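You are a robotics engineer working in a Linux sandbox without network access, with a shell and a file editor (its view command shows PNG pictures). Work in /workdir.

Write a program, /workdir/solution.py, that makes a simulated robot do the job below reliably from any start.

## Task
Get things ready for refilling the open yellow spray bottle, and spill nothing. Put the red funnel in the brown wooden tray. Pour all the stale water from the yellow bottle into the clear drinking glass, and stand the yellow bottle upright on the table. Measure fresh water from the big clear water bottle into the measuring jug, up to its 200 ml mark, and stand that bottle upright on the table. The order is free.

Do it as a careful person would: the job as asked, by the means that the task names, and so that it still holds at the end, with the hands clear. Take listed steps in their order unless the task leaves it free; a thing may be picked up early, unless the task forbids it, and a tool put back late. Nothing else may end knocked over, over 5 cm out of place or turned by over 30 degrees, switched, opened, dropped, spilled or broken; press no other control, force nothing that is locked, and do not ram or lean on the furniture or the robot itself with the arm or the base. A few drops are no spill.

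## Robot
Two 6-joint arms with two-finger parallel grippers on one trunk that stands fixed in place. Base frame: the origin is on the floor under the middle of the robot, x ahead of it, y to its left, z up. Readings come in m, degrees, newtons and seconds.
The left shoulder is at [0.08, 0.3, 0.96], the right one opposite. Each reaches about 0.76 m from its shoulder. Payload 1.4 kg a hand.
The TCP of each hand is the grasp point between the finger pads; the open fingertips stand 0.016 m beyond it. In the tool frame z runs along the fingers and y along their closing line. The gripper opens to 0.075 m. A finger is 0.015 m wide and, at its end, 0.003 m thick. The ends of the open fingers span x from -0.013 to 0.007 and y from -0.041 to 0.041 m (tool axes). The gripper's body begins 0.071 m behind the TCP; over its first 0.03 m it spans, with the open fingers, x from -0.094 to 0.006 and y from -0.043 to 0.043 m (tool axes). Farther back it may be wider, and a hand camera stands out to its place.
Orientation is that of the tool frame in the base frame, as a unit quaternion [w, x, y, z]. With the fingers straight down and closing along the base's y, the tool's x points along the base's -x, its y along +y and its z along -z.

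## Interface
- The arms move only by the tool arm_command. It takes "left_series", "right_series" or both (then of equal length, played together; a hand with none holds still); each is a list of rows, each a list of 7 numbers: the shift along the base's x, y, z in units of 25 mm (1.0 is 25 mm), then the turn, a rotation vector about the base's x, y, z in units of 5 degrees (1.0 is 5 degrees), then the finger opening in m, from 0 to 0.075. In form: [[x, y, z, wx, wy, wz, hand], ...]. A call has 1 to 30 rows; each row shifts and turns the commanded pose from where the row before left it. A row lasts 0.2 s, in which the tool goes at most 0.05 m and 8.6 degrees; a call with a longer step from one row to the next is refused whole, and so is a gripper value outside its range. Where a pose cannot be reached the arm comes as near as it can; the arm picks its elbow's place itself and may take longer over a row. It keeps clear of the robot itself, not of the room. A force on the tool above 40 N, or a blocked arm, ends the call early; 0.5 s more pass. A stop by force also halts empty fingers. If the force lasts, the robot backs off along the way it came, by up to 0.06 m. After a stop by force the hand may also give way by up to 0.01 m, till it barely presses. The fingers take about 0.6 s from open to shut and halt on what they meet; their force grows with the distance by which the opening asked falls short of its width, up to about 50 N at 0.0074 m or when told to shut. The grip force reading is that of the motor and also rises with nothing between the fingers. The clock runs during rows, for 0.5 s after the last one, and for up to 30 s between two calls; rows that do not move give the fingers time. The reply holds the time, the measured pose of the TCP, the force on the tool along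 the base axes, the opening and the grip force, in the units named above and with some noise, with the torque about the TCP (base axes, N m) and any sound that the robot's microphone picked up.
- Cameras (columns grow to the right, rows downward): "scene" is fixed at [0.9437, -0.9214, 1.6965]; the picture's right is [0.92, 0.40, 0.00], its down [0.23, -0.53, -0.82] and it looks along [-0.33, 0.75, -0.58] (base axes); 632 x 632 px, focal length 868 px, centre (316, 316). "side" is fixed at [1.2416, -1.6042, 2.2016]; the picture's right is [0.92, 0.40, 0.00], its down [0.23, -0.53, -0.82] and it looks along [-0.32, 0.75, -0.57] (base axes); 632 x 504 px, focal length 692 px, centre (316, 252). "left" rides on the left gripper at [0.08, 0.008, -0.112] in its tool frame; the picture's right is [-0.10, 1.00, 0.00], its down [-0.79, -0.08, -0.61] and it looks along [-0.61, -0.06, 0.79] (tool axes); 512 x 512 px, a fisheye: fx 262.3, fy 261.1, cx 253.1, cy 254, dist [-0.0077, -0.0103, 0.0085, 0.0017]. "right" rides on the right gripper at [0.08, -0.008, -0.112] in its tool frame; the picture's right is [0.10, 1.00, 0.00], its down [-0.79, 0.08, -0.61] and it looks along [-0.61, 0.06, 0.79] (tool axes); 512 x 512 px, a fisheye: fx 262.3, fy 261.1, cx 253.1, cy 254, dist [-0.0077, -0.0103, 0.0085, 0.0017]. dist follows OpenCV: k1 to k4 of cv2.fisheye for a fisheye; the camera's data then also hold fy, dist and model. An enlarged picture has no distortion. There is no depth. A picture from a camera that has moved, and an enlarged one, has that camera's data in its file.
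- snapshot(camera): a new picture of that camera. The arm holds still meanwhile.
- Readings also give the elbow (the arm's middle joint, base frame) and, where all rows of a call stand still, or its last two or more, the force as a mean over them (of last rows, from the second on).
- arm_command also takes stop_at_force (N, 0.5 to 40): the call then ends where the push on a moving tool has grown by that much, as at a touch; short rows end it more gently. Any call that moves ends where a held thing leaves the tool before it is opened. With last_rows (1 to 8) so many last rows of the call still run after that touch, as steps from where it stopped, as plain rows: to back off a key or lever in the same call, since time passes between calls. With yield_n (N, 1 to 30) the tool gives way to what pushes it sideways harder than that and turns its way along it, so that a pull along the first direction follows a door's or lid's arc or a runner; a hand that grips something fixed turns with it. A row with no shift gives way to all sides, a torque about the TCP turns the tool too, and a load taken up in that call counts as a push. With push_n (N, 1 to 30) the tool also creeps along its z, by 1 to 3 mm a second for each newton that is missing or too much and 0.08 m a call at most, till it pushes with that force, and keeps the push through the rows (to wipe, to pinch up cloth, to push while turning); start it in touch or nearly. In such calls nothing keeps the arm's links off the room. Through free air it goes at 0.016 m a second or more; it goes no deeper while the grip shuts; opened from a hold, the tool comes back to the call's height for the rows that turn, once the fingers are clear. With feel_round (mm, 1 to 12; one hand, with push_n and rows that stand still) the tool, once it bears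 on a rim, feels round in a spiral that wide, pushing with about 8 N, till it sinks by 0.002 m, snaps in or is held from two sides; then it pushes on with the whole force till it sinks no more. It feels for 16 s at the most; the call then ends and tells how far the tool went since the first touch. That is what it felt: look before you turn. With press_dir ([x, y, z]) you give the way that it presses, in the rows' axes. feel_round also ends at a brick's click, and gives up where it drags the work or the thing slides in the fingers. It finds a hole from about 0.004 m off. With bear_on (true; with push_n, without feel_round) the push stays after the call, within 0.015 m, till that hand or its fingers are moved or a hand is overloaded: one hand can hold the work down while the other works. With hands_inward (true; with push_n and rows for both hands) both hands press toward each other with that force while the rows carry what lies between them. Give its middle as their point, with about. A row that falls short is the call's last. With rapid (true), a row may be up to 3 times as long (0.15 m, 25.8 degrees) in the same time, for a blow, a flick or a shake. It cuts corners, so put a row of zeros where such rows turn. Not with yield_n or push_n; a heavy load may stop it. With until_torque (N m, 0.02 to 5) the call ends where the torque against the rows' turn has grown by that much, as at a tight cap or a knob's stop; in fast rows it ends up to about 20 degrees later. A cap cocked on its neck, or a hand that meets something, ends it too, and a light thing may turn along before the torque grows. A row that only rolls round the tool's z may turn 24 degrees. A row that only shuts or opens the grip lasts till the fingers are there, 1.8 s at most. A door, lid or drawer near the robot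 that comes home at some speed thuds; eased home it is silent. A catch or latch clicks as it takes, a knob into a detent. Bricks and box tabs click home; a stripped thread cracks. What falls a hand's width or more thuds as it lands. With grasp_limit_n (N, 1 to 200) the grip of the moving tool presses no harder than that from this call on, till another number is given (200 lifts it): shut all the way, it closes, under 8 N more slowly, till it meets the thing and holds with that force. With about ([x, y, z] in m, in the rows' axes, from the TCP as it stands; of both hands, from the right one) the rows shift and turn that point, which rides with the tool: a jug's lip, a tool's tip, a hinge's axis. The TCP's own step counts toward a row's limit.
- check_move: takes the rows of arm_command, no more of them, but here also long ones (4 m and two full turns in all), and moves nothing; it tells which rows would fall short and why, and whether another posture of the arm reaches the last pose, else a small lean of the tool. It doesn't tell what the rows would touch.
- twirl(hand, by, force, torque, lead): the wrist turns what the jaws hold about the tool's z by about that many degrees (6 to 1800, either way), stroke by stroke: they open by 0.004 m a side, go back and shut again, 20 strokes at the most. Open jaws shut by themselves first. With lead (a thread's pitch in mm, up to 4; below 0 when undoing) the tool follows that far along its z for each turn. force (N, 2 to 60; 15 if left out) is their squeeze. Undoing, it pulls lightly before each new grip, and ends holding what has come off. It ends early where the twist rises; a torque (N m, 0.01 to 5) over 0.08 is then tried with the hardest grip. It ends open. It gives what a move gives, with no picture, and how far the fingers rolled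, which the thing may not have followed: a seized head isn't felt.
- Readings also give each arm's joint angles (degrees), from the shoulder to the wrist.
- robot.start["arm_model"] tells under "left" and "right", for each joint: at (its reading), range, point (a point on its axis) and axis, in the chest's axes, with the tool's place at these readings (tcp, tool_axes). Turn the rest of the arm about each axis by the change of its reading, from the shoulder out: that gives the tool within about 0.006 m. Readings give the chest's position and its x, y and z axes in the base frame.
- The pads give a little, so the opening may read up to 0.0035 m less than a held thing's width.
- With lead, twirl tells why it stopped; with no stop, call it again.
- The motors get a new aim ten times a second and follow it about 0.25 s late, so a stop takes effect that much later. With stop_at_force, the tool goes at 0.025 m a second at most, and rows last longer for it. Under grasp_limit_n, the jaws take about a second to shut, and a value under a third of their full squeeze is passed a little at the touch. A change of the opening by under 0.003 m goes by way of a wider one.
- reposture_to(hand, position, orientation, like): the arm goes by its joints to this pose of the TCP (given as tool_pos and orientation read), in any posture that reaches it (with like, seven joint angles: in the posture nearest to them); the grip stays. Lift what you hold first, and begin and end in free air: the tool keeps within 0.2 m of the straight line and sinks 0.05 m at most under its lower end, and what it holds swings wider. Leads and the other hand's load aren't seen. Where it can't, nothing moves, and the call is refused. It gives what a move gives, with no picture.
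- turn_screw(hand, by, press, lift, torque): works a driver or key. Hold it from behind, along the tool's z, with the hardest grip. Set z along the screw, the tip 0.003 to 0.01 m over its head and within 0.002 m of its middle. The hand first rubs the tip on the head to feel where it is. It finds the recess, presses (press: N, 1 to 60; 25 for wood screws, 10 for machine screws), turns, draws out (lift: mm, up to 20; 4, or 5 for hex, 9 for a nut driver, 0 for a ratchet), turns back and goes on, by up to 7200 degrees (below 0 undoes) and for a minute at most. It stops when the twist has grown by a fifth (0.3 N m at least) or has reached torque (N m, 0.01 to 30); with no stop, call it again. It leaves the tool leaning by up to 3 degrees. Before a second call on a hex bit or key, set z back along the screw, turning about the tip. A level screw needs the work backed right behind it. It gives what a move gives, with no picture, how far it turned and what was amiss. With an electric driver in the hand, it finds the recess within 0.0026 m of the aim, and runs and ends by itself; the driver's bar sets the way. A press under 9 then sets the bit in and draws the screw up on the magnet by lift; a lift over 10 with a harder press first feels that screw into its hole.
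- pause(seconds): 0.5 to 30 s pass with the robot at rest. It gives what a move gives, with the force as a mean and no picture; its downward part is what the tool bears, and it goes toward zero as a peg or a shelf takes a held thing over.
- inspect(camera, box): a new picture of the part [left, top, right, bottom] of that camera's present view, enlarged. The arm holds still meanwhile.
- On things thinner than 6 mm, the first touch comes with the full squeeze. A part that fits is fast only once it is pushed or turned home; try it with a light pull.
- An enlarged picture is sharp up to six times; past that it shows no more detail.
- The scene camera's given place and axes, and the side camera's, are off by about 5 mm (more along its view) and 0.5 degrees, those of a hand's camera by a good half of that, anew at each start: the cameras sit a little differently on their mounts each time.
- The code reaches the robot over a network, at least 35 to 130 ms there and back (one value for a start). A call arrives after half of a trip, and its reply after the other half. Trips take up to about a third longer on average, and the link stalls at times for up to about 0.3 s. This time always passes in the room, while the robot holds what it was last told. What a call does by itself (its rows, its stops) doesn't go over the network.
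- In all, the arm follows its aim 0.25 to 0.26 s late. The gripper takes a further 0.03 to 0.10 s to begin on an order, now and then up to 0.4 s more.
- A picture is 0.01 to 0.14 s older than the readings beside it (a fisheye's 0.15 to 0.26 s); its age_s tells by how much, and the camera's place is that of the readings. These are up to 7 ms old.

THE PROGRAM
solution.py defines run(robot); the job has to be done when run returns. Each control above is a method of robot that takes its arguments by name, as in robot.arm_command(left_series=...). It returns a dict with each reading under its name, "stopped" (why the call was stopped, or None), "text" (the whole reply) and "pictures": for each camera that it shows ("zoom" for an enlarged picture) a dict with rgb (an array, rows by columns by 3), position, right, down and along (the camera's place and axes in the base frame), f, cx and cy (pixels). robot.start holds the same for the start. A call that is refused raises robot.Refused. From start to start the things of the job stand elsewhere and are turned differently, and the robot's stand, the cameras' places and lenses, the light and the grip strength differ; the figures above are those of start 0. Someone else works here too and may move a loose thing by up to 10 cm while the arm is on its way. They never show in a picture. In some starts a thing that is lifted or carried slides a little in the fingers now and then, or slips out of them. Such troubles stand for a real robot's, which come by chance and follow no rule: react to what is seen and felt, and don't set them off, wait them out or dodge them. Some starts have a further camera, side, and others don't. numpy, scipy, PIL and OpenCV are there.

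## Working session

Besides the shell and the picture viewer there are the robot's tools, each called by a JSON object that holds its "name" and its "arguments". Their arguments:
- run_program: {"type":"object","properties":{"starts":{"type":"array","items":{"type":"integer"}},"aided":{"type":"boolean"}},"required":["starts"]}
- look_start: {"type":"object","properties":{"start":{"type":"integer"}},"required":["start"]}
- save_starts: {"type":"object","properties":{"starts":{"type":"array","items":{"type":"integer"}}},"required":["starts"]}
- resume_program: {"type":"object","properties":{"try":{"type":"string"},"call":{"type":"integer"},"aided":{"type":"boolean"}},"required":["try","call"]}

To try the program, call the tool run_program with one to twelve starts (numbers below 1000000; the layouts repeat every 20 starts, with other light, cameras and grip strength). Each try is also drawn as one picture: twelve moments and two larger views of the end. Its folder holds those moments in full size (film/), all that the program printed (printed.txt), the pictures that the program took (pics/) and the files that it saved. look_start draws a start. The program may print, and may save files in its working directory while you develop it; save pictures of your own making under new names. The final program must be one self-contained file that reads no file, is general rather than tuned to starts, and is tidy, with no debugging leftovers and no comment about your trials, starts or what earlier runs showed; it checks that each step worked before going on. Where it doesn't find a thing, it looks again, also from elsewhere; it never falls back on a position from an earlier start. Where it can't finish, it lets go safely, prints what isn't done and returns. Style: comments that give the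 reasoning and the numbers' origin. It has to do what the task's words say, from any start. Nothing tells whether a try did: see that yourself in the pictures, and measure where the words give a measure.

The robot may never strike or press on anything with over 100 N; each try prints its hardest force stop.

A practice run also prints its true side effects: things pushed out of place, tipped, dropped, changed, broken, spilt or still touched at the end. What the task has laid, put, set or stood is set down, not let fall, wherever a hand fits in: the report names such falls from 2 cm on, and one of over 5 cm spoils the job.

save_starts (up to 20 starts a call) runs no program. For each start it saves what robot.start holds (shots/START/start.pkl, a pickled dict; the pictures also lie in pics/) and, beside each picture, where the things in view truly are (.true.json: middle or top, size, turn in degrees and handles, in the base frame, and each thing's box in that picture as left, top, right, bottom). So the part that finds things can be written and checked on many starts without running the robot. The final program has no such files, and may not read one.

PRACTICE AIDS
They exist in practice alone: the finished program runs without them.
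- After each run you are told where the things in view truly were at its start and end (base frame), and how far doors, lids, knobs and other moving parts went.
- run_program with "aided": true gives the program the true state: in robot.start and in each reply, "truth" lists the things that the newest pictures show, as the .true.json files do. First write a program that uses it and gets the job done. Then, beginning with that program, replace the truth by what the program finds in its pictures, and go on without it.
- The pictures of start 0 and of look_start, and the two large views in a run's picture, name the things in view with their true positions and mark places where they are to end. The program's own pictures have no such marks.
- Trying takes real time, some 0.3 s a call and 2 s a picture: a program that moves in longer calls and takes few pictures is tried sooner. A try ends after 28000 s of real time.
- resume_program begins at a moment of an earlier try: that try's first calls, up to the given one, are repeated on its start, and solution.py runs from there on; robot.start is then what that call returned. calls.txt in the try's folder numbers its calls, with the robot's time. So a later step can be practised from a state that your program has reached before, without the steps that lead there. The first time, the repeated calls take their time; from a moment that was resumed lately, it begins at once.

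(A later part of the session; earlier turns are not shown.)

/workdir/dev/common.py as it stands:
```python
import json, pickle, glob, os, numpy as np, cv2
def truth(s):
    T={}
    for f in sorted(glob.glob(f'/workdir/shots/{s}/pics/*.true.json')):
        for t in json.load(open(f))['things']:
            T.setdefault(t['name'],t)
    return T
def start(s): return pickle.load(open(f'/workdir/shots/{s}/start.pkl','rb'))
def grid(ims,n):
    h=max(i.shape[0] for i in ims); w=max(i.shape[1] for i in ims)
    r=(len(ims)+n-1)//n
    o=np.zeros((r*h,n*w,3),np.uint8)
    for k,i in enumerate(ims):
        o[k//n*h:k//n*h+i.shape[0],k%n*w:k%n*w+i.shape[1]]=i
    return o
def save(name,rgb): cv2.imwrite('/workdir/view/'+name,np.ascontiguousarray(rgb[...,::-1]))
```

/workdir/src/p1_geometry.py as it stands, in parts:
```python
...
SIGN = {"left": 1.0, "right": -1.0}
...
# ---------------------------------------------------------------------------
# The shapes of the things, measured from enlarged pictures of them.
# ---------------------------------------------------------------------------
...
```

```bash
cd /workdir; cut -c1-250 runs/005_start5/printed.txt | head -34; cat > dev/rl.py <<'E'
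from lib import *
def load(run):
    f=glob.glob(f'/workdir/runs/{run}*/rec.pkl')[0]; return pickle.load(open(f,'rb'))
def pic(e,k=None):
    P=e['reply']['pictures']; p=P[k] if k else next(iter(P.values())); return dict(p,rgb=cv2.imdecode(p['rgb'],cv2.IMREAD_COLOR))
def label(im,t):
    im=np.ascontiguousarray(im); cv2.putText(im,str(t),(4,18),0,.6,(0,0,0),3); cv2.putText(im,str(t),(4,18),0,.6,(255,255,0),1); return im
def show(L,idx,n,size=400,name='a.png',gain=1.):
    ims=[]
    for i in idx:
        im=pic(L[i])['rgb']; c=L[i]['kw'].get('camera')
        if c in SIGN: im=im[::-1,::-1]
        im=np.clip(im*gain,0,255).astype(np.uint8)
        ims.append(label(cv2.resize(im,(size,size*im.shape[0]//im.shape[1]),interpolation=cv2.INTER_AREA),'%d %s %s'%(i,c,L[i]['tag'])))
    save(name,grid(ims,n))
def pics(L,lo=1,hi=None,cam=None,name=None): return [i for i in range(lo,min(hi or len(L),len(L))) if L[i]['reply']['pictures'] and (cam is None or L[i]['kw'].get('camera') in cam) and (name is None or L[i]['name']==name)]
E
cd dev; python -c "
from rl import *
L=load('005'); print(L[-1]['reply']['text'][:900]); print([(i,e['reply']['right_gripper_width'],e['reply']['right_gripper_force']) for i,e in enumerate(L) if i>176 and e['name']=='arm_command'])
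show(L,pics(L,100,133,['scene'])+pics(L,100,133,['left']),4,gain=1.3)"
```

```text
  17 sight l t 9.2 off [ 2.3 -2.9  2.3 -0.9  2.5  2.5] d [ 5.4 -2.1 -4.9] [-0.7 -1.6  1.2] trim [0. 0. 0. 0. 0. 0.] {'fun': '0.69/1.0', 'yel': '0.49/1.0', 'big': '0.67/0.8', 'jug': '0.58/1.0', 'gla': '0.84/1.0', 'tra': '0.58/1.0'}
  18 sight r t 11.8 off [-0.2 -1.8  1.5  0.5  1.   0.9] d [ 8.4  4.3 -4.5] [0.8 0.9 1.1] trim [0. 0. 0. 0. 0. 0.] {'fun': '0.89/1.0', 'yel': '0.71/1.0', 'big': '0.81/1.0', 'jug': '0.80/1.0', 'gla': '0.83/1.0', 'tra': '0.67/1.0'}
19 err {'fun': [-0.0, -1.0, 0.0], 'yel': [1.0, 1.0, 0.0], 'big': [-0.0, -0.0, 0.0], 'jug': [0.0, 1.0, 0.0], 'gla': [0.0, -0.0, 0.0], 'tra': [-1.0, -1.0, 0.0]}
jug yaw [ 0.   0.  -1.1]
funnel right -0.3839585268158597 40.0 112.5
  21 sight r t 30.9 off [-0.   0.5 -0.7  0.8  1.8  0.8] d [  6.4 -10.5   1.4] [-0.2  0.6  0.1] trim [ 0.1  0.2  0.1 -0.3 -0.4 -0.1] {'fun': '0.93/1.0', 'yel': '0.54/1.0', 'jug': '0.50/0.5', 'gla': '0.54/1.0', 'tra': '0.23/0.1'}
  25 sight r t 35.2 off [ 0.   0.5 -0.7  0.7  1.9  0.8] d [0.1 0.1 0.6] [-0.1  0.  -0.1] trim [ 0.2 -0.9  0.6 -0.2 -0.6 -0. ] {'fun': '0.93/1.0', 'yel': '0.55/1.0', 'jug': '0.49/0.4', 'gla': '0.64/0.7', 'tra': '0.22/0.1'}
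  29 sight r t 39.3 off [-0.1  0.4 -0.6  1.   1.9  0.5] d [ 0.5  1.3 -0.8] [-0.1  0.1  0. ] trim [ 0.3  0.3  0.3 -0.2 -0.2  0.4] {'fun': '0.94/1.0', 'yel': '0.60/1.0', 'jug': '0.50/0.4', 'gla': '0.60/0.7'}
  33 sight r t 43.3 off [-0.3  0.2 -0.3  1.1  2.   0.4] d [ 0.5  0.7 -1.3] [0.1 0.1 0.1] trim [ 0.3  0.5  0.3 -0.1  0.2  0.3] {'fun': '0.94/1.0', 'yel': '0.73/1.0', 'jug': '0.53/0.3', 'gla': '0.53/0.6'}
  40 sight r t 51.3 off [ 0.1  0.4 -0.4  0.8  2.1  0.7] d [-0.7 -0.2  2.2] [-0.2  0.  -0.1] trim [ 0.2 -0.9  0.1 -0.5  0.5  0.3] {'yel': '0.67/1.0', 'jug': '0.57/0.3', 'gla': '0.69/1.0'}
41 taken 0.0146 [-2.7  0.3  0.1] [0.1 0.3 0. ]
  46 sight r t 64.1 off [ 0.3 -0.7  2.2 -0.9  1.4  0.9] d [1.3 4.4 1.2] [-0.7 -0.3  0.1] trim [-0.1 -0.2  0.6 -0.6  0.4  0.4] {'yel': '0.38/0.6', 'jug': '0.71/0.3', 'tra': '0.67/0.8'}
  56 sight r t 75.1 off [ 0.4  0.7 -1.   1.5  2.1  0.9] d [-0.7 -0.5  1. ] [0.4 0.8 0.1] trim [-0.2  0.5  0.2 -0.2  0.2 -0.2] {'yel': '0.52/0.6', 'jug': '0.55/0.3', 'tra': '0.60/0.8', 'fun': '0.76/1.0'}
62 put
63 err {'yel': [1.0, -0.0, 0.0], 'big': [-0.0, -0.0, 0.0], 'jug': [-0.0, 2.0, 0.0], 'gla': [0.0, 0.0, 0.0], 'tra': [-2.0, -1.0, 0.0], 'fun': [0.0, -2.0, 0.0]}
yellow bottle left -0.49427766183983657 20.0 -52.50000000000001
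  69 sight l t 96.8 off [ 0.6 -1.   1.6 -1.6  0.5  1.9] d [ 7.6 -4.9  9.7] [-0.   1.2 -0.3] trim [-0.2  0.3  0.2 -0.5  0.1 -0.3] {'yel': '0.85/1.0', 'big': '0.46/0.7', 'jug': '0.38/0.9', 'gla': '0.39/0.8', 'tra': '0.46/1.0', 'fun': '0.33/1.0'}
  73 sight l t 101.2 off [ 0.3 -1.   1.6 -1.6  0.5  1.9] d [-0.4 -2.1  1.4] [0.3 0.  0. ] trim [ 0.1 -0.8  0.4 -0.4  0.2 -0.2] {'yel': '0.84/1.0', 'big': '0.46/0.6', 'jug': '0.41/0.9', 'gla': '0.39/0.8', 'tra': '0.48/1.0', 'fun': '0.35/1.0'}
  77 sight l t 105.4 off [ 0.5 -1.   1.7 -1.8  0.5  1.8] d [-0.  1. -1.] [-0.2 -0.1 -0. ] trim [-0.3  0.4 -0.4 -0.4 -0.4 -0.5] {'yel': '0.82/1.0', 'big': '0.64/0.6', 'jug': '0.44/0.9', 'gla': '0.45/0.6', 'tra': '0.53/1.0', 'fun': '0.35/1.0'}
  81 sight l t 109.5 off [ 0.5 -0.9  1.6 -1.7  0.7  2. ] d [ 0.1 -0.4  0.5] [ 0.2 -0.   0.1] trim [-0.3  0.7 -0.4 -0.4 -0.5 -0.5] {'yel': '0.83/1.0', 'big': '0.59/0.6', 'jug': '0.40/0.8', 'gla': '0.44/0.3', 'tra': '0.52/1.0', 'fun': '0.34/1.0'}
  88 sight l t 117.7 off [ 0.4 -1.1  1.4 -1.1  0.5  2.1] d [-0.6 -0.2 -0. ] [ 0.   0.2 -0.1] trim [-0.1 -1.1 -0.7 -0.2  0.5  0.1] {'big': '0.62/0.8', 'jug': '0.39/1.0', 'gla': '0.47/0.1', 'tra': '0.39/1.0', 'fun': '0.37/1.0'}
89 taken 0.0599 [-1.1  0.3  0.8] [ 0.5 -0.7 -0.2]
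  94 sight l t 127.4 off [-0.2 -1.5  1.2 -1.1  0.2  1.2] d [-3.3  1.3 -3.3] [-0.7 -0.1 -0.3] trim [-0.2  0.1  0.1 -0.5 -0.6  0.2] {'big': '0.44/0.2', 'jug': '0.46/0.4', 'gla': '0.62/0.8', 'tra': '0.62/0.6', 'fun': '0.91/0.2'}
  98 sight r t 89.5 off [-0.8 -2.4  3.  -0.3  0.4  0.7] d [7.3 7.3 0.7] [ 0.3 -1.3  0.4] trim [0. 0. 0. 0. 0. 0.] {'big': '0.81/1.0', 'jug': '0.79/1.0', 'gla': '0.86/1.0', 'tra': '0.66/1.0', 'fun': '0.77/1.0'}
100 tilt 80 79.3 133.2 0.0599 [0.6, 1.3, 0.6] [-0.06, 0.08, -0.05] 
104 tilt 90 89.6 135.9 0.0599 [-2.3, 2.3, -0.2] [-0.1, -0.02, -0.06] 
108 tilt 95 95.0 137.8 0.0599 [-1.0, 1.4, -0.3] [-0.08, 0.06, -0.06] 
112 tilt 100 100.0 139.8 0.0599 [-2.9, 3.2, -0.5] [-0.08, 0.06, -0.01] 
116 tilt 105 105.0 141.7 0.0597 [-2.1, 3.0, -0.1] [-0.09, 0.0, -0.04] 
120 tilt 112 112.4 143.9 0.0597 [-2.1, 3.6, -0.2] [-0.09, 0.07, -0.03] 
124 tilt 120 119.9 146.2 0.0597 [-1.9, 3.6, 0.0] [-0.12, 0.08, -0.01] 
128 tilt 130 129.8 148.9 0.0597 [-1.3, 2.9, 0.5] [-0.08, 0.02, 0.04] 
  142 sight l t 165.5 off [ 0.1 -0.9  1.1 -0.9  0.6  2. ] d [5.  1.  0.3] [0.3 0.3 0.2] trim [ 0.   0.6  0.1 -0.5  0.2 -0.6] {'big': '0.61/0.8', 'jug': '0.45/1.0', 'gla': '0.61/0.1', 'tra': '0.48/1.0', 'fun': '0.60/1.0'}
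  150 sight l t 174.6 off [-0.  -0.9  1.3 -1.4  0.4  2. ] d [-0.2 -0.2  0.6] [-0.2 -0.1  0.2] trim [ 0.   0.5  0.3 -1.   0.4 -0.2] {'big': '0.54/0.6', 'jug': '0.39/0.8', 'gla': '0.42/0.2', 'tra': '0.52/1.0', 'fun': '0.40/1.0', 'yel': '0.79/1.0'}
time: 216.7
left_tool_pos: [0.2746, 0.3617, 1.1642]
left_orientation: [0.393, 0.261, 0.867, 0.16]
left_ft_force: [0.9, -0.8, -0.3]
left_mean force: [0.46, 0.53, -0.56]
left_wrist_torque: [-0.06, -0.09, -0.01]
left_gripper_width: 0.0745
left_gripper_force: 0.0
left_joint angles: [-12.0, -34.8, 0.0, 96.9, 67.9, 85.1, -43.1]
left_elbow: [-0.0681, 0.2729, 1.177]
right_tool_pos: [0.6152, -0.2541, 0.9399]
right_orientation: [0.709, -0.057, 0.701, 0.049]
right_ft_force: [1.2, 0.1, -0.2]
right_mean force: [1.08, -0.17, -0.38]
right_wrist_torque: [0.04, -0.27, 0.02]
right_gripper_width: 0.0597
right_gripper_force: 54.1
right_joint angles: [3.1, 32.9, 0.0, 123.4, -66.9, 84.5, -0.6]
right_elbow: [0.223, -0.2911, 1.1821]
right joints allow a turn about the tool's z of: [110.0, -110.0]
chest position: [0.0, 0.0, 0.9599]
chest axes: [[1.0, 0.0, 0.0], [0.0, 1.0, 0.0], [0.0, 0.0, 1.0]]
[(178, 0.0745, 0.1), (179, 0.0745, 0.0), (180, 0.0745, 0.0), (181, 0.0745, 0.0), (182, 0.0597, 54.1)]
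```

View /workdir/view/a.png

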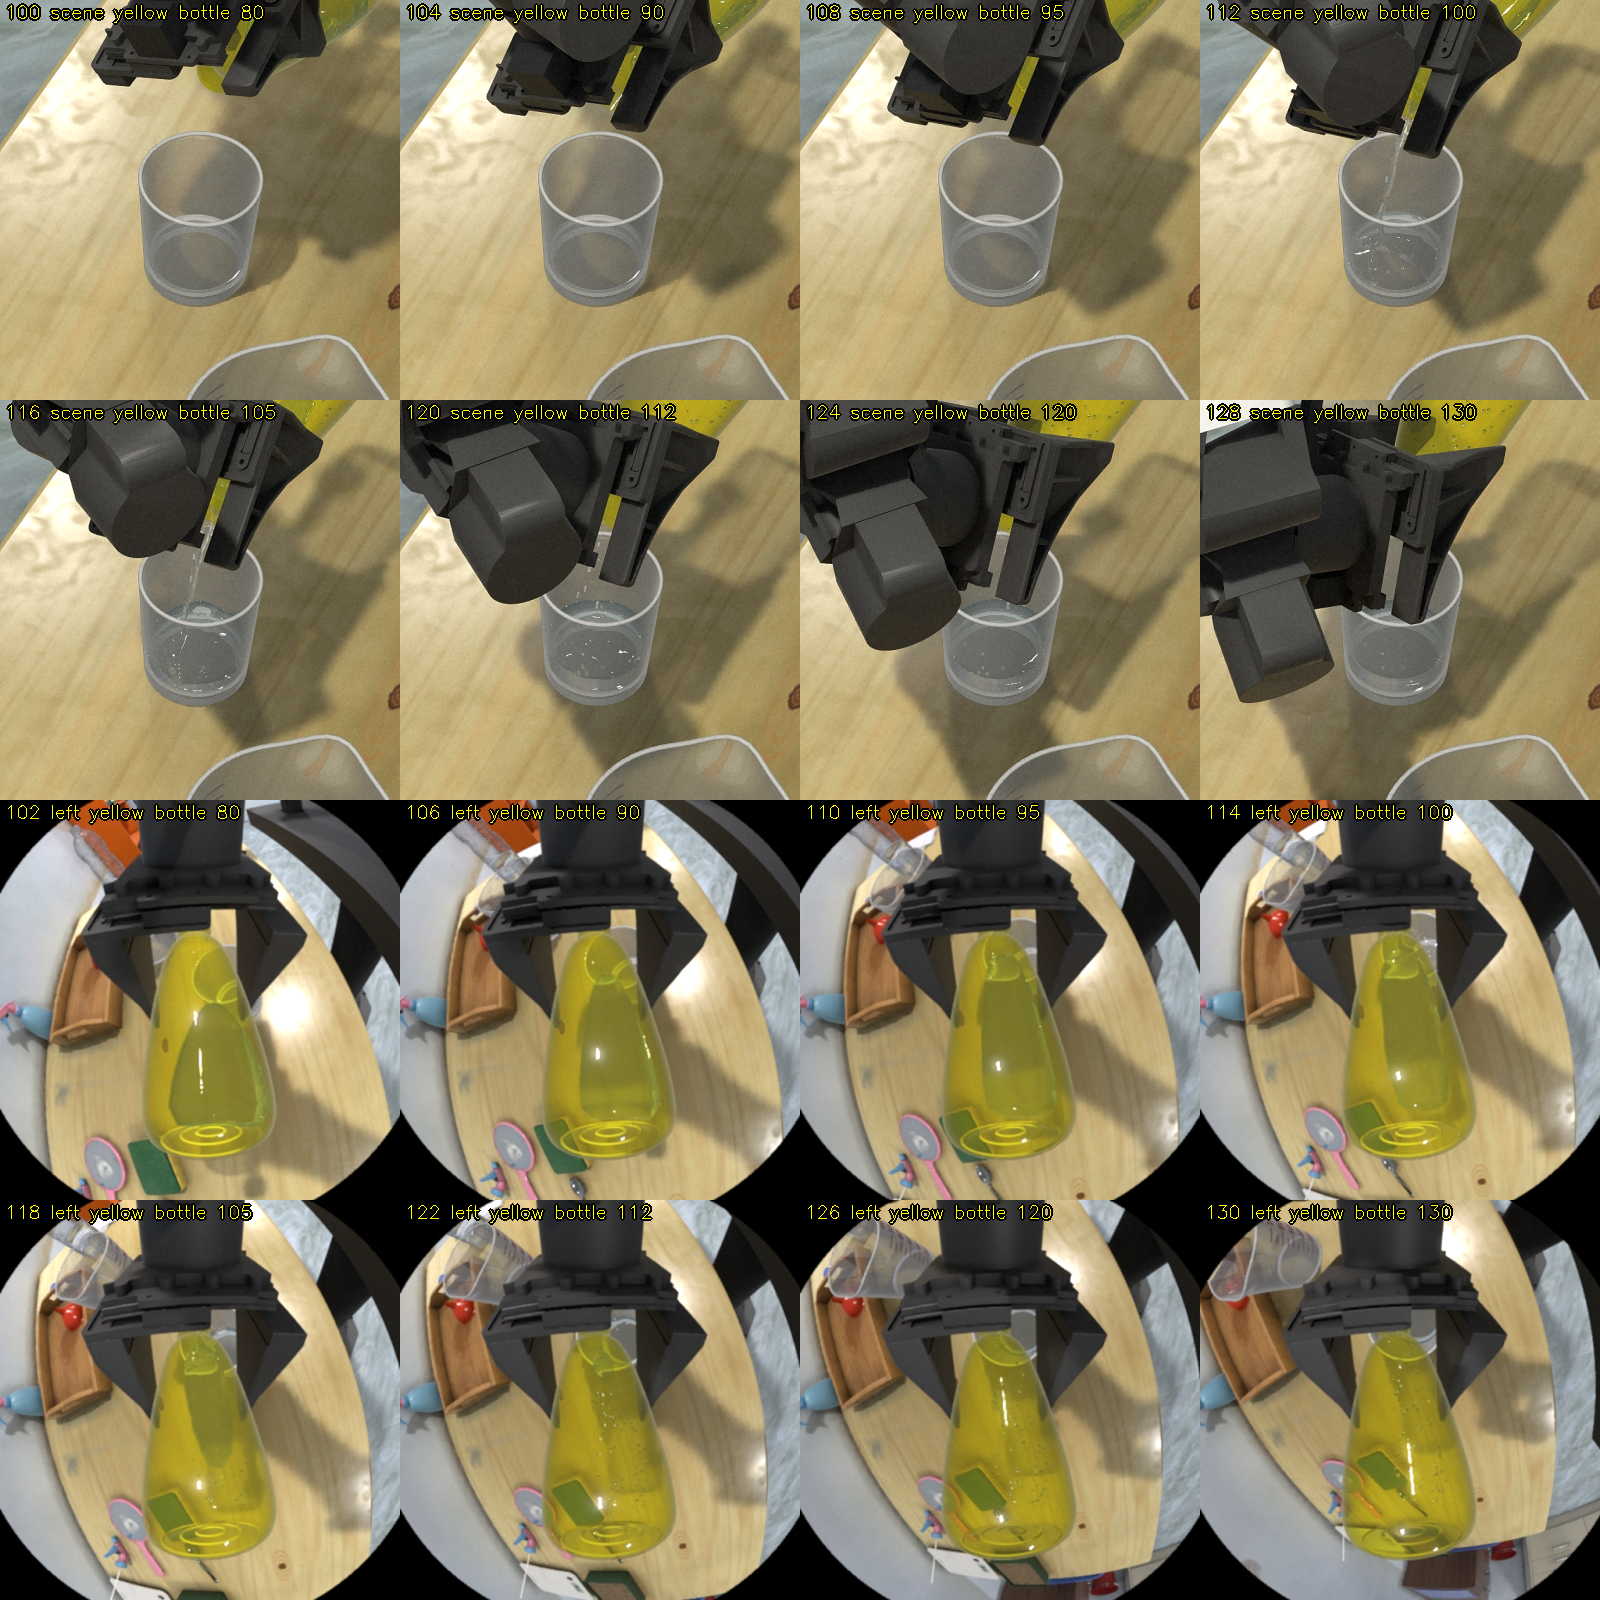

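```bash
cd /workdir; ls; wc -l src/*.py dev/*.py; cat dev/build.sh; cat src/p1_geometry.py
```

```text
__pycache__
dev
pics
runs
shots
solution.py
src
start0
view
   297 src/p1_geometry.py
   207 src/p2_room.py
   132 src/p3_plans.py
   209 src/p4_vision.py
   106 src/p5_arm.py
   145 src/p6_eyes.py
    87 src/p7_job.py
     6 dev/body.py
    16 dev/common.py
    20 dev/e1.py
    21 dev/e2.py
    47 dev/exp_base.py
    17 dev/f1.py
    20 dev/f2.py
    25 dev/f3.py
    24 dev/fake.py
    27 dev/fake2.py
    26 dev/j1.py
    63 dev/kin.py
    44 dev/lib.py
    16 dev/ov1.py
    28 dev/ov2.py
    37 dev/pk.py
     4 dev/pk2.py
   108 dev/plan0.py
    30 dev/rec.py
    16 dev/rl.py
    10 dev/sheet.py
    10 dev/t1.py
     8 dev/t2.py
    12 dev/t3.py
    56 dev/t4.py
    46 dev/t5.py
    25 dev/t6.py
    16 dev/td1.py
    10 dev/tp1.py
    75 dev/vis0.py
   138 dev/vis1.py
    43 dev/x1.py
  2227 total
#!/bin/bash
# build.sh [experiment.py]: the program, with the recording harness if an experiment is given
cd /workdir/dev
if [ -z "$1" ]; then cat ../src/p[0-9]_*.py > ../solution.py; else cat ../src/p[0-9]_*.py rec.py "$@" > ../solution.py; fi
python -m py_compile ../solution.py
import copy
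import itertools
from types import SimpleNamespace

import cv2
import numpy as np
from scipy.spatial import ConvexHull
from scipy.spatial.transform import Rotation

# ---------------------------------------------------------------------------
# Geometry. Lengths are metres, except in the tables of shapes (millimetres).
# ---------------------------------------------------------------------------

UP = np.array([0.0, 0.0, 1.0])
TABLE = 0.75  # height of the table top above the floor
SIGN = {"left": 1.0, "right": -1.0}
OTHER = {"left": "right", "right": "left"}
OPEN = 0.075
rad, deg, norm = np.radians, np.degrees, np.linalg.norm


def unit(v):
    return v / (norm(v, axis=-1, keepdims=True) + 1e-12)


def turn(rotation_vector):
    return Rotation.from_rotvec(rotation_vector).as_matrix()


def rotvec(R):
    return Rotation.from_matrix(R).as_rotvec()


def inverse(R):
    return np.swapaxes(R, -1, -2)


def about(axis, angle):
    """Rotation matrices about coordinate axis 0, 1 or 2."""
    angle = np.asarray(angle, float)
    R = np.zeros(angle.shape + (3, 3))
    i, j = (axis + 1) % 3, (axis + 2) % 3
    R[..., axis, axis] = 1
    R[..., i, i] = R[..., j, j] = np.cos(angle)
    R[..., j, i] = np.sin(angle)
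    R[..., i, j] = -np.sin(angle)
    return R


def heading(azimuth):
    return about(2, azimuth)[..., 0]


def combinations(*values):
    """Every combination of the values, as one flat array for each argument."""
    return [a.ravel() for a in np.meshgrid(*values, indexing="ij")]


class Pose:
    """A place p and an orientation R; both may be stacks of many."""

    def __init__(self, p, R=np.eye(3)):
        self.p, self.R = np.array(p, float), np.array(R, float)

    def __matmul__(self, other):
        return Pose(self.p + (self.R @ other.p[..., None])[..., 0], self.R @ other.R)

    def __getitem__(self, index):
        return Pose(self.p[index], self.R[index])

    def inv(self):
        return Pose(-(inverse(self.R) @ self.p[..., None])[..., 0], inverse(self.R))

    def shifted(self, shift):
        return Pose(self.p + shift, self.R)

    def carry(self, points):
        return self.p[..., None, :] + points @ inverse(self.R)

    def nudge(self, step):
        self.p, self.R = self.p + step[:3], turn(step[3:]) @ self.R

    def put(self, pose):
        self.p, self.R = pose.p.copy(), pose.R.copy()

    def tilt(self):
        return np.arccos(np.clip(self.R[..., 2, 2], -1, 1))


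# The arm, from robot.start["arm_model"]. The joints are: turn, shoulder, elbow,
# wrist pitch, wrist yaw and roll; at zero the arm points straight up.
SHOULDER = np.array([0.02, 0, 0])
UPPER_ARM = np.array([0, 0, 0.264])
FOREARM = np.array([-0.06, 0, 0.245])
WRIST = np.array([0, 0, 0.074])
TOOL = np.array([0.044, 0, 0.1663])
BASE = {side: np.array([0.06, 0.3 * sign, 0.96]) for side, sign in SIGN.items()}
# The joints' ranges, drawn in where the arm would be straight (elbow 14), the
# wrist singular (yaw 90) or the hand behind the robot.
LOW = rad([-125, -80, 20, -88, -86, -118])
HIGH = rad([125, 118, 175, 88, 86, 118])


def links(side, q):
    """Poses of the upper arm, the forearm, the wrist, the yaw link and the tool."""
    turned = about(2, q[..., 0])
    upper, fore, wrist = (turned @ about(1, q[..., 1:k].sum(-1)) for k in (2, 3, 4))
    yawed = wrist @ about(0, q[..., 4])
    rolled = yawed @ about(2, q[..., 5])
    steps = [turned @ SHOULDER, upper @ UPPER_ARM, fore @ FOREARM, wrist @ WRIST, rolled @ TOOL]
    places = BASE[side] + np.cumsum(steps, 0)
    return [Pose(p, R) for p, R in zip(places, (upper, fore, wrist, yawed, rolled))]


def forward(side, q):
    return links(side, q)[-1]


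def solve(side, tool):
    """Joint angles for tool poses, elbow up; NaN where out of reach."""
    w = tool.p - tool.R @ TOOL - BASE[side]
    azimuth = np.arctan2(w[..., 1], w[..., 0])
    R = about(2, -azimuth) @ tool.R
    pitch = (np.arctan2(R[..., 0, 2], R[..., 2, 2]) + 0.5) % (2 * np.pi) - 0.5
    yaw = np.arcsin(np.clip(-R[..., 1, 2], -1, 1))
    roll = np.arctan2(R[..., 1, 0], R[..., 1, 1])
    out = np.hypot(w[..., 0], w[..., 1]) - SHOULDER[0] - WRIST[2] * np.sin(pitch)
    up = w[..., 2] - WRIST[2] * np.cos(pitch)
    a, b = norm(UPPER_ARM), norm(FOREARM)
    cos = (out**2 + up**2 - a * a - b * b) / (2 * a * b)
    bend = np.where(np.abs(cos) <= 1, np.arccos(np.clip(cos, -1, 1)), np.nan)
    shoulder = np.arctan2(out, up) - np.arctan2(b * np.sin(bend), a + b * np.cos(bend))
    elbow = bend + np.arctan2(-FOREARM[0], FOREARM[2])
    return np.stack([azimuth, shoulder, elbow, pitch - shoulder - elbow, yaw, roll], -1)


def leeway(q):
    """How far the joints are from the ends of their ranges, in radians."""
    return np.nan_to_num(np.minimum(q - LOW, HIGH - q).min(-1), nan=-1)


def pointing(azimuth, dip):
    """Tool orientation with the fingers toward azimuth, dipped under the level."""
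    return about(2, azimuth) @ about(1, np.pi / 2 + dip)


# ---------------------------------------------------------------------------
# The shapes of the things, measured from enlarged pictures of them.
# ---------------------------------------------------------------------------

EDGE, RIDGE = 0, 1  # an outline shows as a step in colour, a clear rim as a bright line


def facing(points, tangents, eye, outward):
    """Normals of a curve that lie across the line of sight."""
    n = unit(np.cross(tangents, points - eye))
    return n * np.sign((n * outward).sum(-1, keepdims=True) + 1e-12)


def circle(z, r, eye, gap):
    spokes = heading(np.linspace(-np.pi, np.pi, max(12, int(2 * np.pi * r / gap)), endpoint=False))
    points = spokes * r + UP * z
    return points, facing(points, np.cross(UP, spokes), eye, spokes)


def segment(a, b, eye, outward, gap):
    n = int(norm(b - a) / gap) + 1
    points = a + (b - a) * ((np.arange(n) + 0.5) / n)[:, None]
    return points, facing(points, b - a, eye, outward)


class Lathe:
    """A body of revolution, given as (height, radius) pairs."""

    def __init__(self, profile, rim=False):
        self.z, self.r = np.array(profile, float).T / 1000
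        self.height, self.rim = self.z[-1], rim

    def radius(self, z):
        return np.interp(z, self.z, self.r)

    def outline(self, eye, gap):
        """Points of the silhouette seen from eye, their normals and their kinds."""
        away, azimuth = np.hypot(eye[0], eye[1]) + 1e-9, np.arctan2(eye[1], eye[0])
        lean = np.arctan2(-np.diff(self.r), np.diff(self.z))
        length = np.append(0, np.cumsum(np.hypot(np.diff(self.r), np.diff(self.z))))
        s = np.arange(gap / 2, length[-1], gap)
        z, r, a = np.interp(s, length, self.z), np.interp(s, length, self.r), lean[np.searchsorted(length, s) - 1]
        cos = (r - np.tan(a) * (eye[2] - z)) / away  # where the line of sight grazes the wall
        k = np.abs(cos) < 1
        parts = [(z[k], r[k], sign * np.arccos(cos[k]), a[k]) for sign in (1, -1)]
        bounds = np.r_[-np.pi / 2, lean, np.pi / 2]
        for z, r, below, above in zip(self.z, self.r, bounds[:-1], bounds[1:]):  # and its corners
            if above > below:
                psi = np.linspace(-np.pi, np.pi, max(12, int(2 * np.pi * r / gap)), endpoint=False)
                a = np.arctan((r - away * np.cos(psi)) / (eye[2] - z + 1e-9))
                k = (a > below) & (a < above)
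                parts.append((np.full(k.sum(), z), np.full(k.sum(), r), psi[k], a[k]))
        z, r, psi, a = (column[:, None] for column in np.concatenate(parts, 1))
        spokes = heading(psi[:, 0] + azimuth)
        points, normals = spokes * r + UP * z, spokes * np.cos(a) + UP * np.sin(a)
        levels, sight = np.linspace(0, self.height, 40), points - eye
        passing = eye[:2] + sight[:, None, :2] * ((levels - eye[2]) / (sight[:, 2:] + 1e-9))[..., None]
        k = (norm(passing, axis=-1) > self.radius(levels) - 0.0005).all(1)  # not hidden by the body
        pieces = [(points[k], normals[k], EDGE)]
        if self.rim:
            pieces.append((*circle(self.height - 0.001, self.r[-1] - 0.0012, eye, gap), RIDGE))
        return pieces

    def balls(self):
        """Spheres (x, y, z, radius) that fill it: a row along the axis and a ring at the foot."""
        z = np.linspace(0.75 * self.r.max(), self.height - self.r[-1] / 2, int(self.height / 0.022))
        ring = heading(rad(np.arange(0, 360, 60))) * (self.radius(0.012) - 0.014) + UP * 0.014
        return np.vstack([np.c_[0 * z, 0 * z, z, self.radius(z)], np.c_[ring, np.full(6, 0.015)]])


class Jug(Lathe):
    """The rim bulges by 12 mm to a spout; the handle is a flat rod, 11 by 18 mm, across from it."""

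    def outline(self, eye, gap):
        (points, normals, _), (rim, across, _) = super().outline(eye, gap)
        from_spout = np.abs(np.arctan2(rim[:, 1], -rim[:, 0]))
        rim = rim + unit(rim * [1, 1, 0]) * 0.012 * np.exp(-(from_spout[:, None] / rad(20)) ** 1.6)
        round_part = (points[:, 2] < 0.11) | (points[:, 0] > -0.045)
        pieces = [(points[round_part], normals[round_part], EDGE), (rim, across, RIDGE)]
        side = unit(np.cross(UP, eye - (0.094, 0, 0)))
        for out in (side, -side):
            edge = out * norm(side * (0.0055, 0.009, 0))
            pieces.append((*segment(edge + (0.093, 0, 0.035), edge + (0.095, 0, 0.115), eye, out, gap), EDGE))
        return pieces


class Hull:
    """A convex body, given as boxes (x range, y range, heights) that it wraps."""

    def __init__(self, *boxes):
        self.corners = np.array([c for box in boxes for c in itertools.product(*box)], float) / 1000
        self.hull, self.height = ConvexHull(self.corners), self.corners[:, 2].max()

    def outline(self, eye, gap):
        front = self.hull.equations @ np.append(eye, 1) > 0
        pieces = []
        for face, k in itertools.product(np.flatnonzero(front), range(3)):
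            if not front[self.hull.neighbors[face, k]]:
                a, b = self.corners[np.delete(self.hull.simplices[face], k)]
                pieces.append((*segment(a, b, eye, a - self.corners.mean(0), 2 * gap), EDGE))
        return pieces


class Fingers:
    """The two edges of each open finger that its hand's camera sees, in the tool frame."""

    EDGES = np.array([[(-9.1, 37.3, 10), (-34.3, 37.3, -28)], [(3.5, 42.1, 8), (11.3, 47.3, -36)]]) / 1000

    def outline(self, eye, gap):
        pieces = []
        for mirror, (a, b) in itertools.product(((1, 1, 1), (1, -1, 1)), self.EDGES):
            outward = ((a + b) / 2 - self.EDGES.mean((0, 1))) * mirror
            pieces.append((*segment(a * mirror, b * mirror, eye, outward, gap / 2), EDGE))
        return pieces


SHAPES = {
    "fingers": Fingers(),
    "funnel": Lathe([(0, 40), (2, 39), (4, 36.8), (10, 35), (16, 32), (22, 28), (28, 22.3), (33, 16.2),
                     (37, 10.7), (41, 7.3), (50, 6), (63.5, 4.6)]),
    "yellow bottle": Lathe([(0, 29), (3, 34.5), (8, 38.5), (16, 40.3), (28, 39.8), (45, 37.8), (70, 33.5),
                            (100, 27.3), (118, 23), (128, 19.5), (134, 15), (138, 12.3), (154, 12.3)]),
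    "big bottle": Lathe([(0, 25), (4, 31), (12, 36.3), (25, 39), (135, 39), (155, 38.2), (170, 36.8),
                         (180, 34.9), (190, 33.7), (200, 34.4), (212, 36.1), (228, 37.8), (245, 37.4),
                         (260, 34.2), (275, 27.5), (286, 20.4), (294, 14), (316, 12.5)]),
    "glass": Lathe([(0, 35), (92, 39.5)], rim=True),
    "jug": Jug([(0, 49.7), (145, 60)], rim=True),
    "tray": Hull([(-158, 158), (-107, 107), [0]], [(-159, 159), (-110, 110), [46]], [(-160, 160), (-45, 45), [62]]),
    "beam": Hull([(-77.6, 162.5), (-432, 432), (794, 857)]),  # the robot's own cross beam
}
TRAY_FLOOR = 0.009
TRAY_INSIDE = np.array([0.144, 0.094])  # half length and half width


class Thing(Pose):
    """A shape in a pose: the origin is the middle of its foot, a jug's handle is along x."""

    def __init__(self, name, p, R=np.eye(3)):
        super().__init__(p, R)
        self.name, self.shape = name, SHAPES[name]

    def at(self, pose):
        moved = copy.copy(self)
        moved.put(pose)
        return moved

    def contour(self, eye, gap=0.005):
        pieces = self.shape.outline((eye - self.p) @ self.R, gap)
        points, normals = (np.vstack([piece[k] for piece in pieces]) for k in (0, 1))
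        kinds = np.concatenate([np.full(len(piece[0]), piece[2]) for piece in pieces])
        return self.carry(points), normals @ self.R.T, kinds
```

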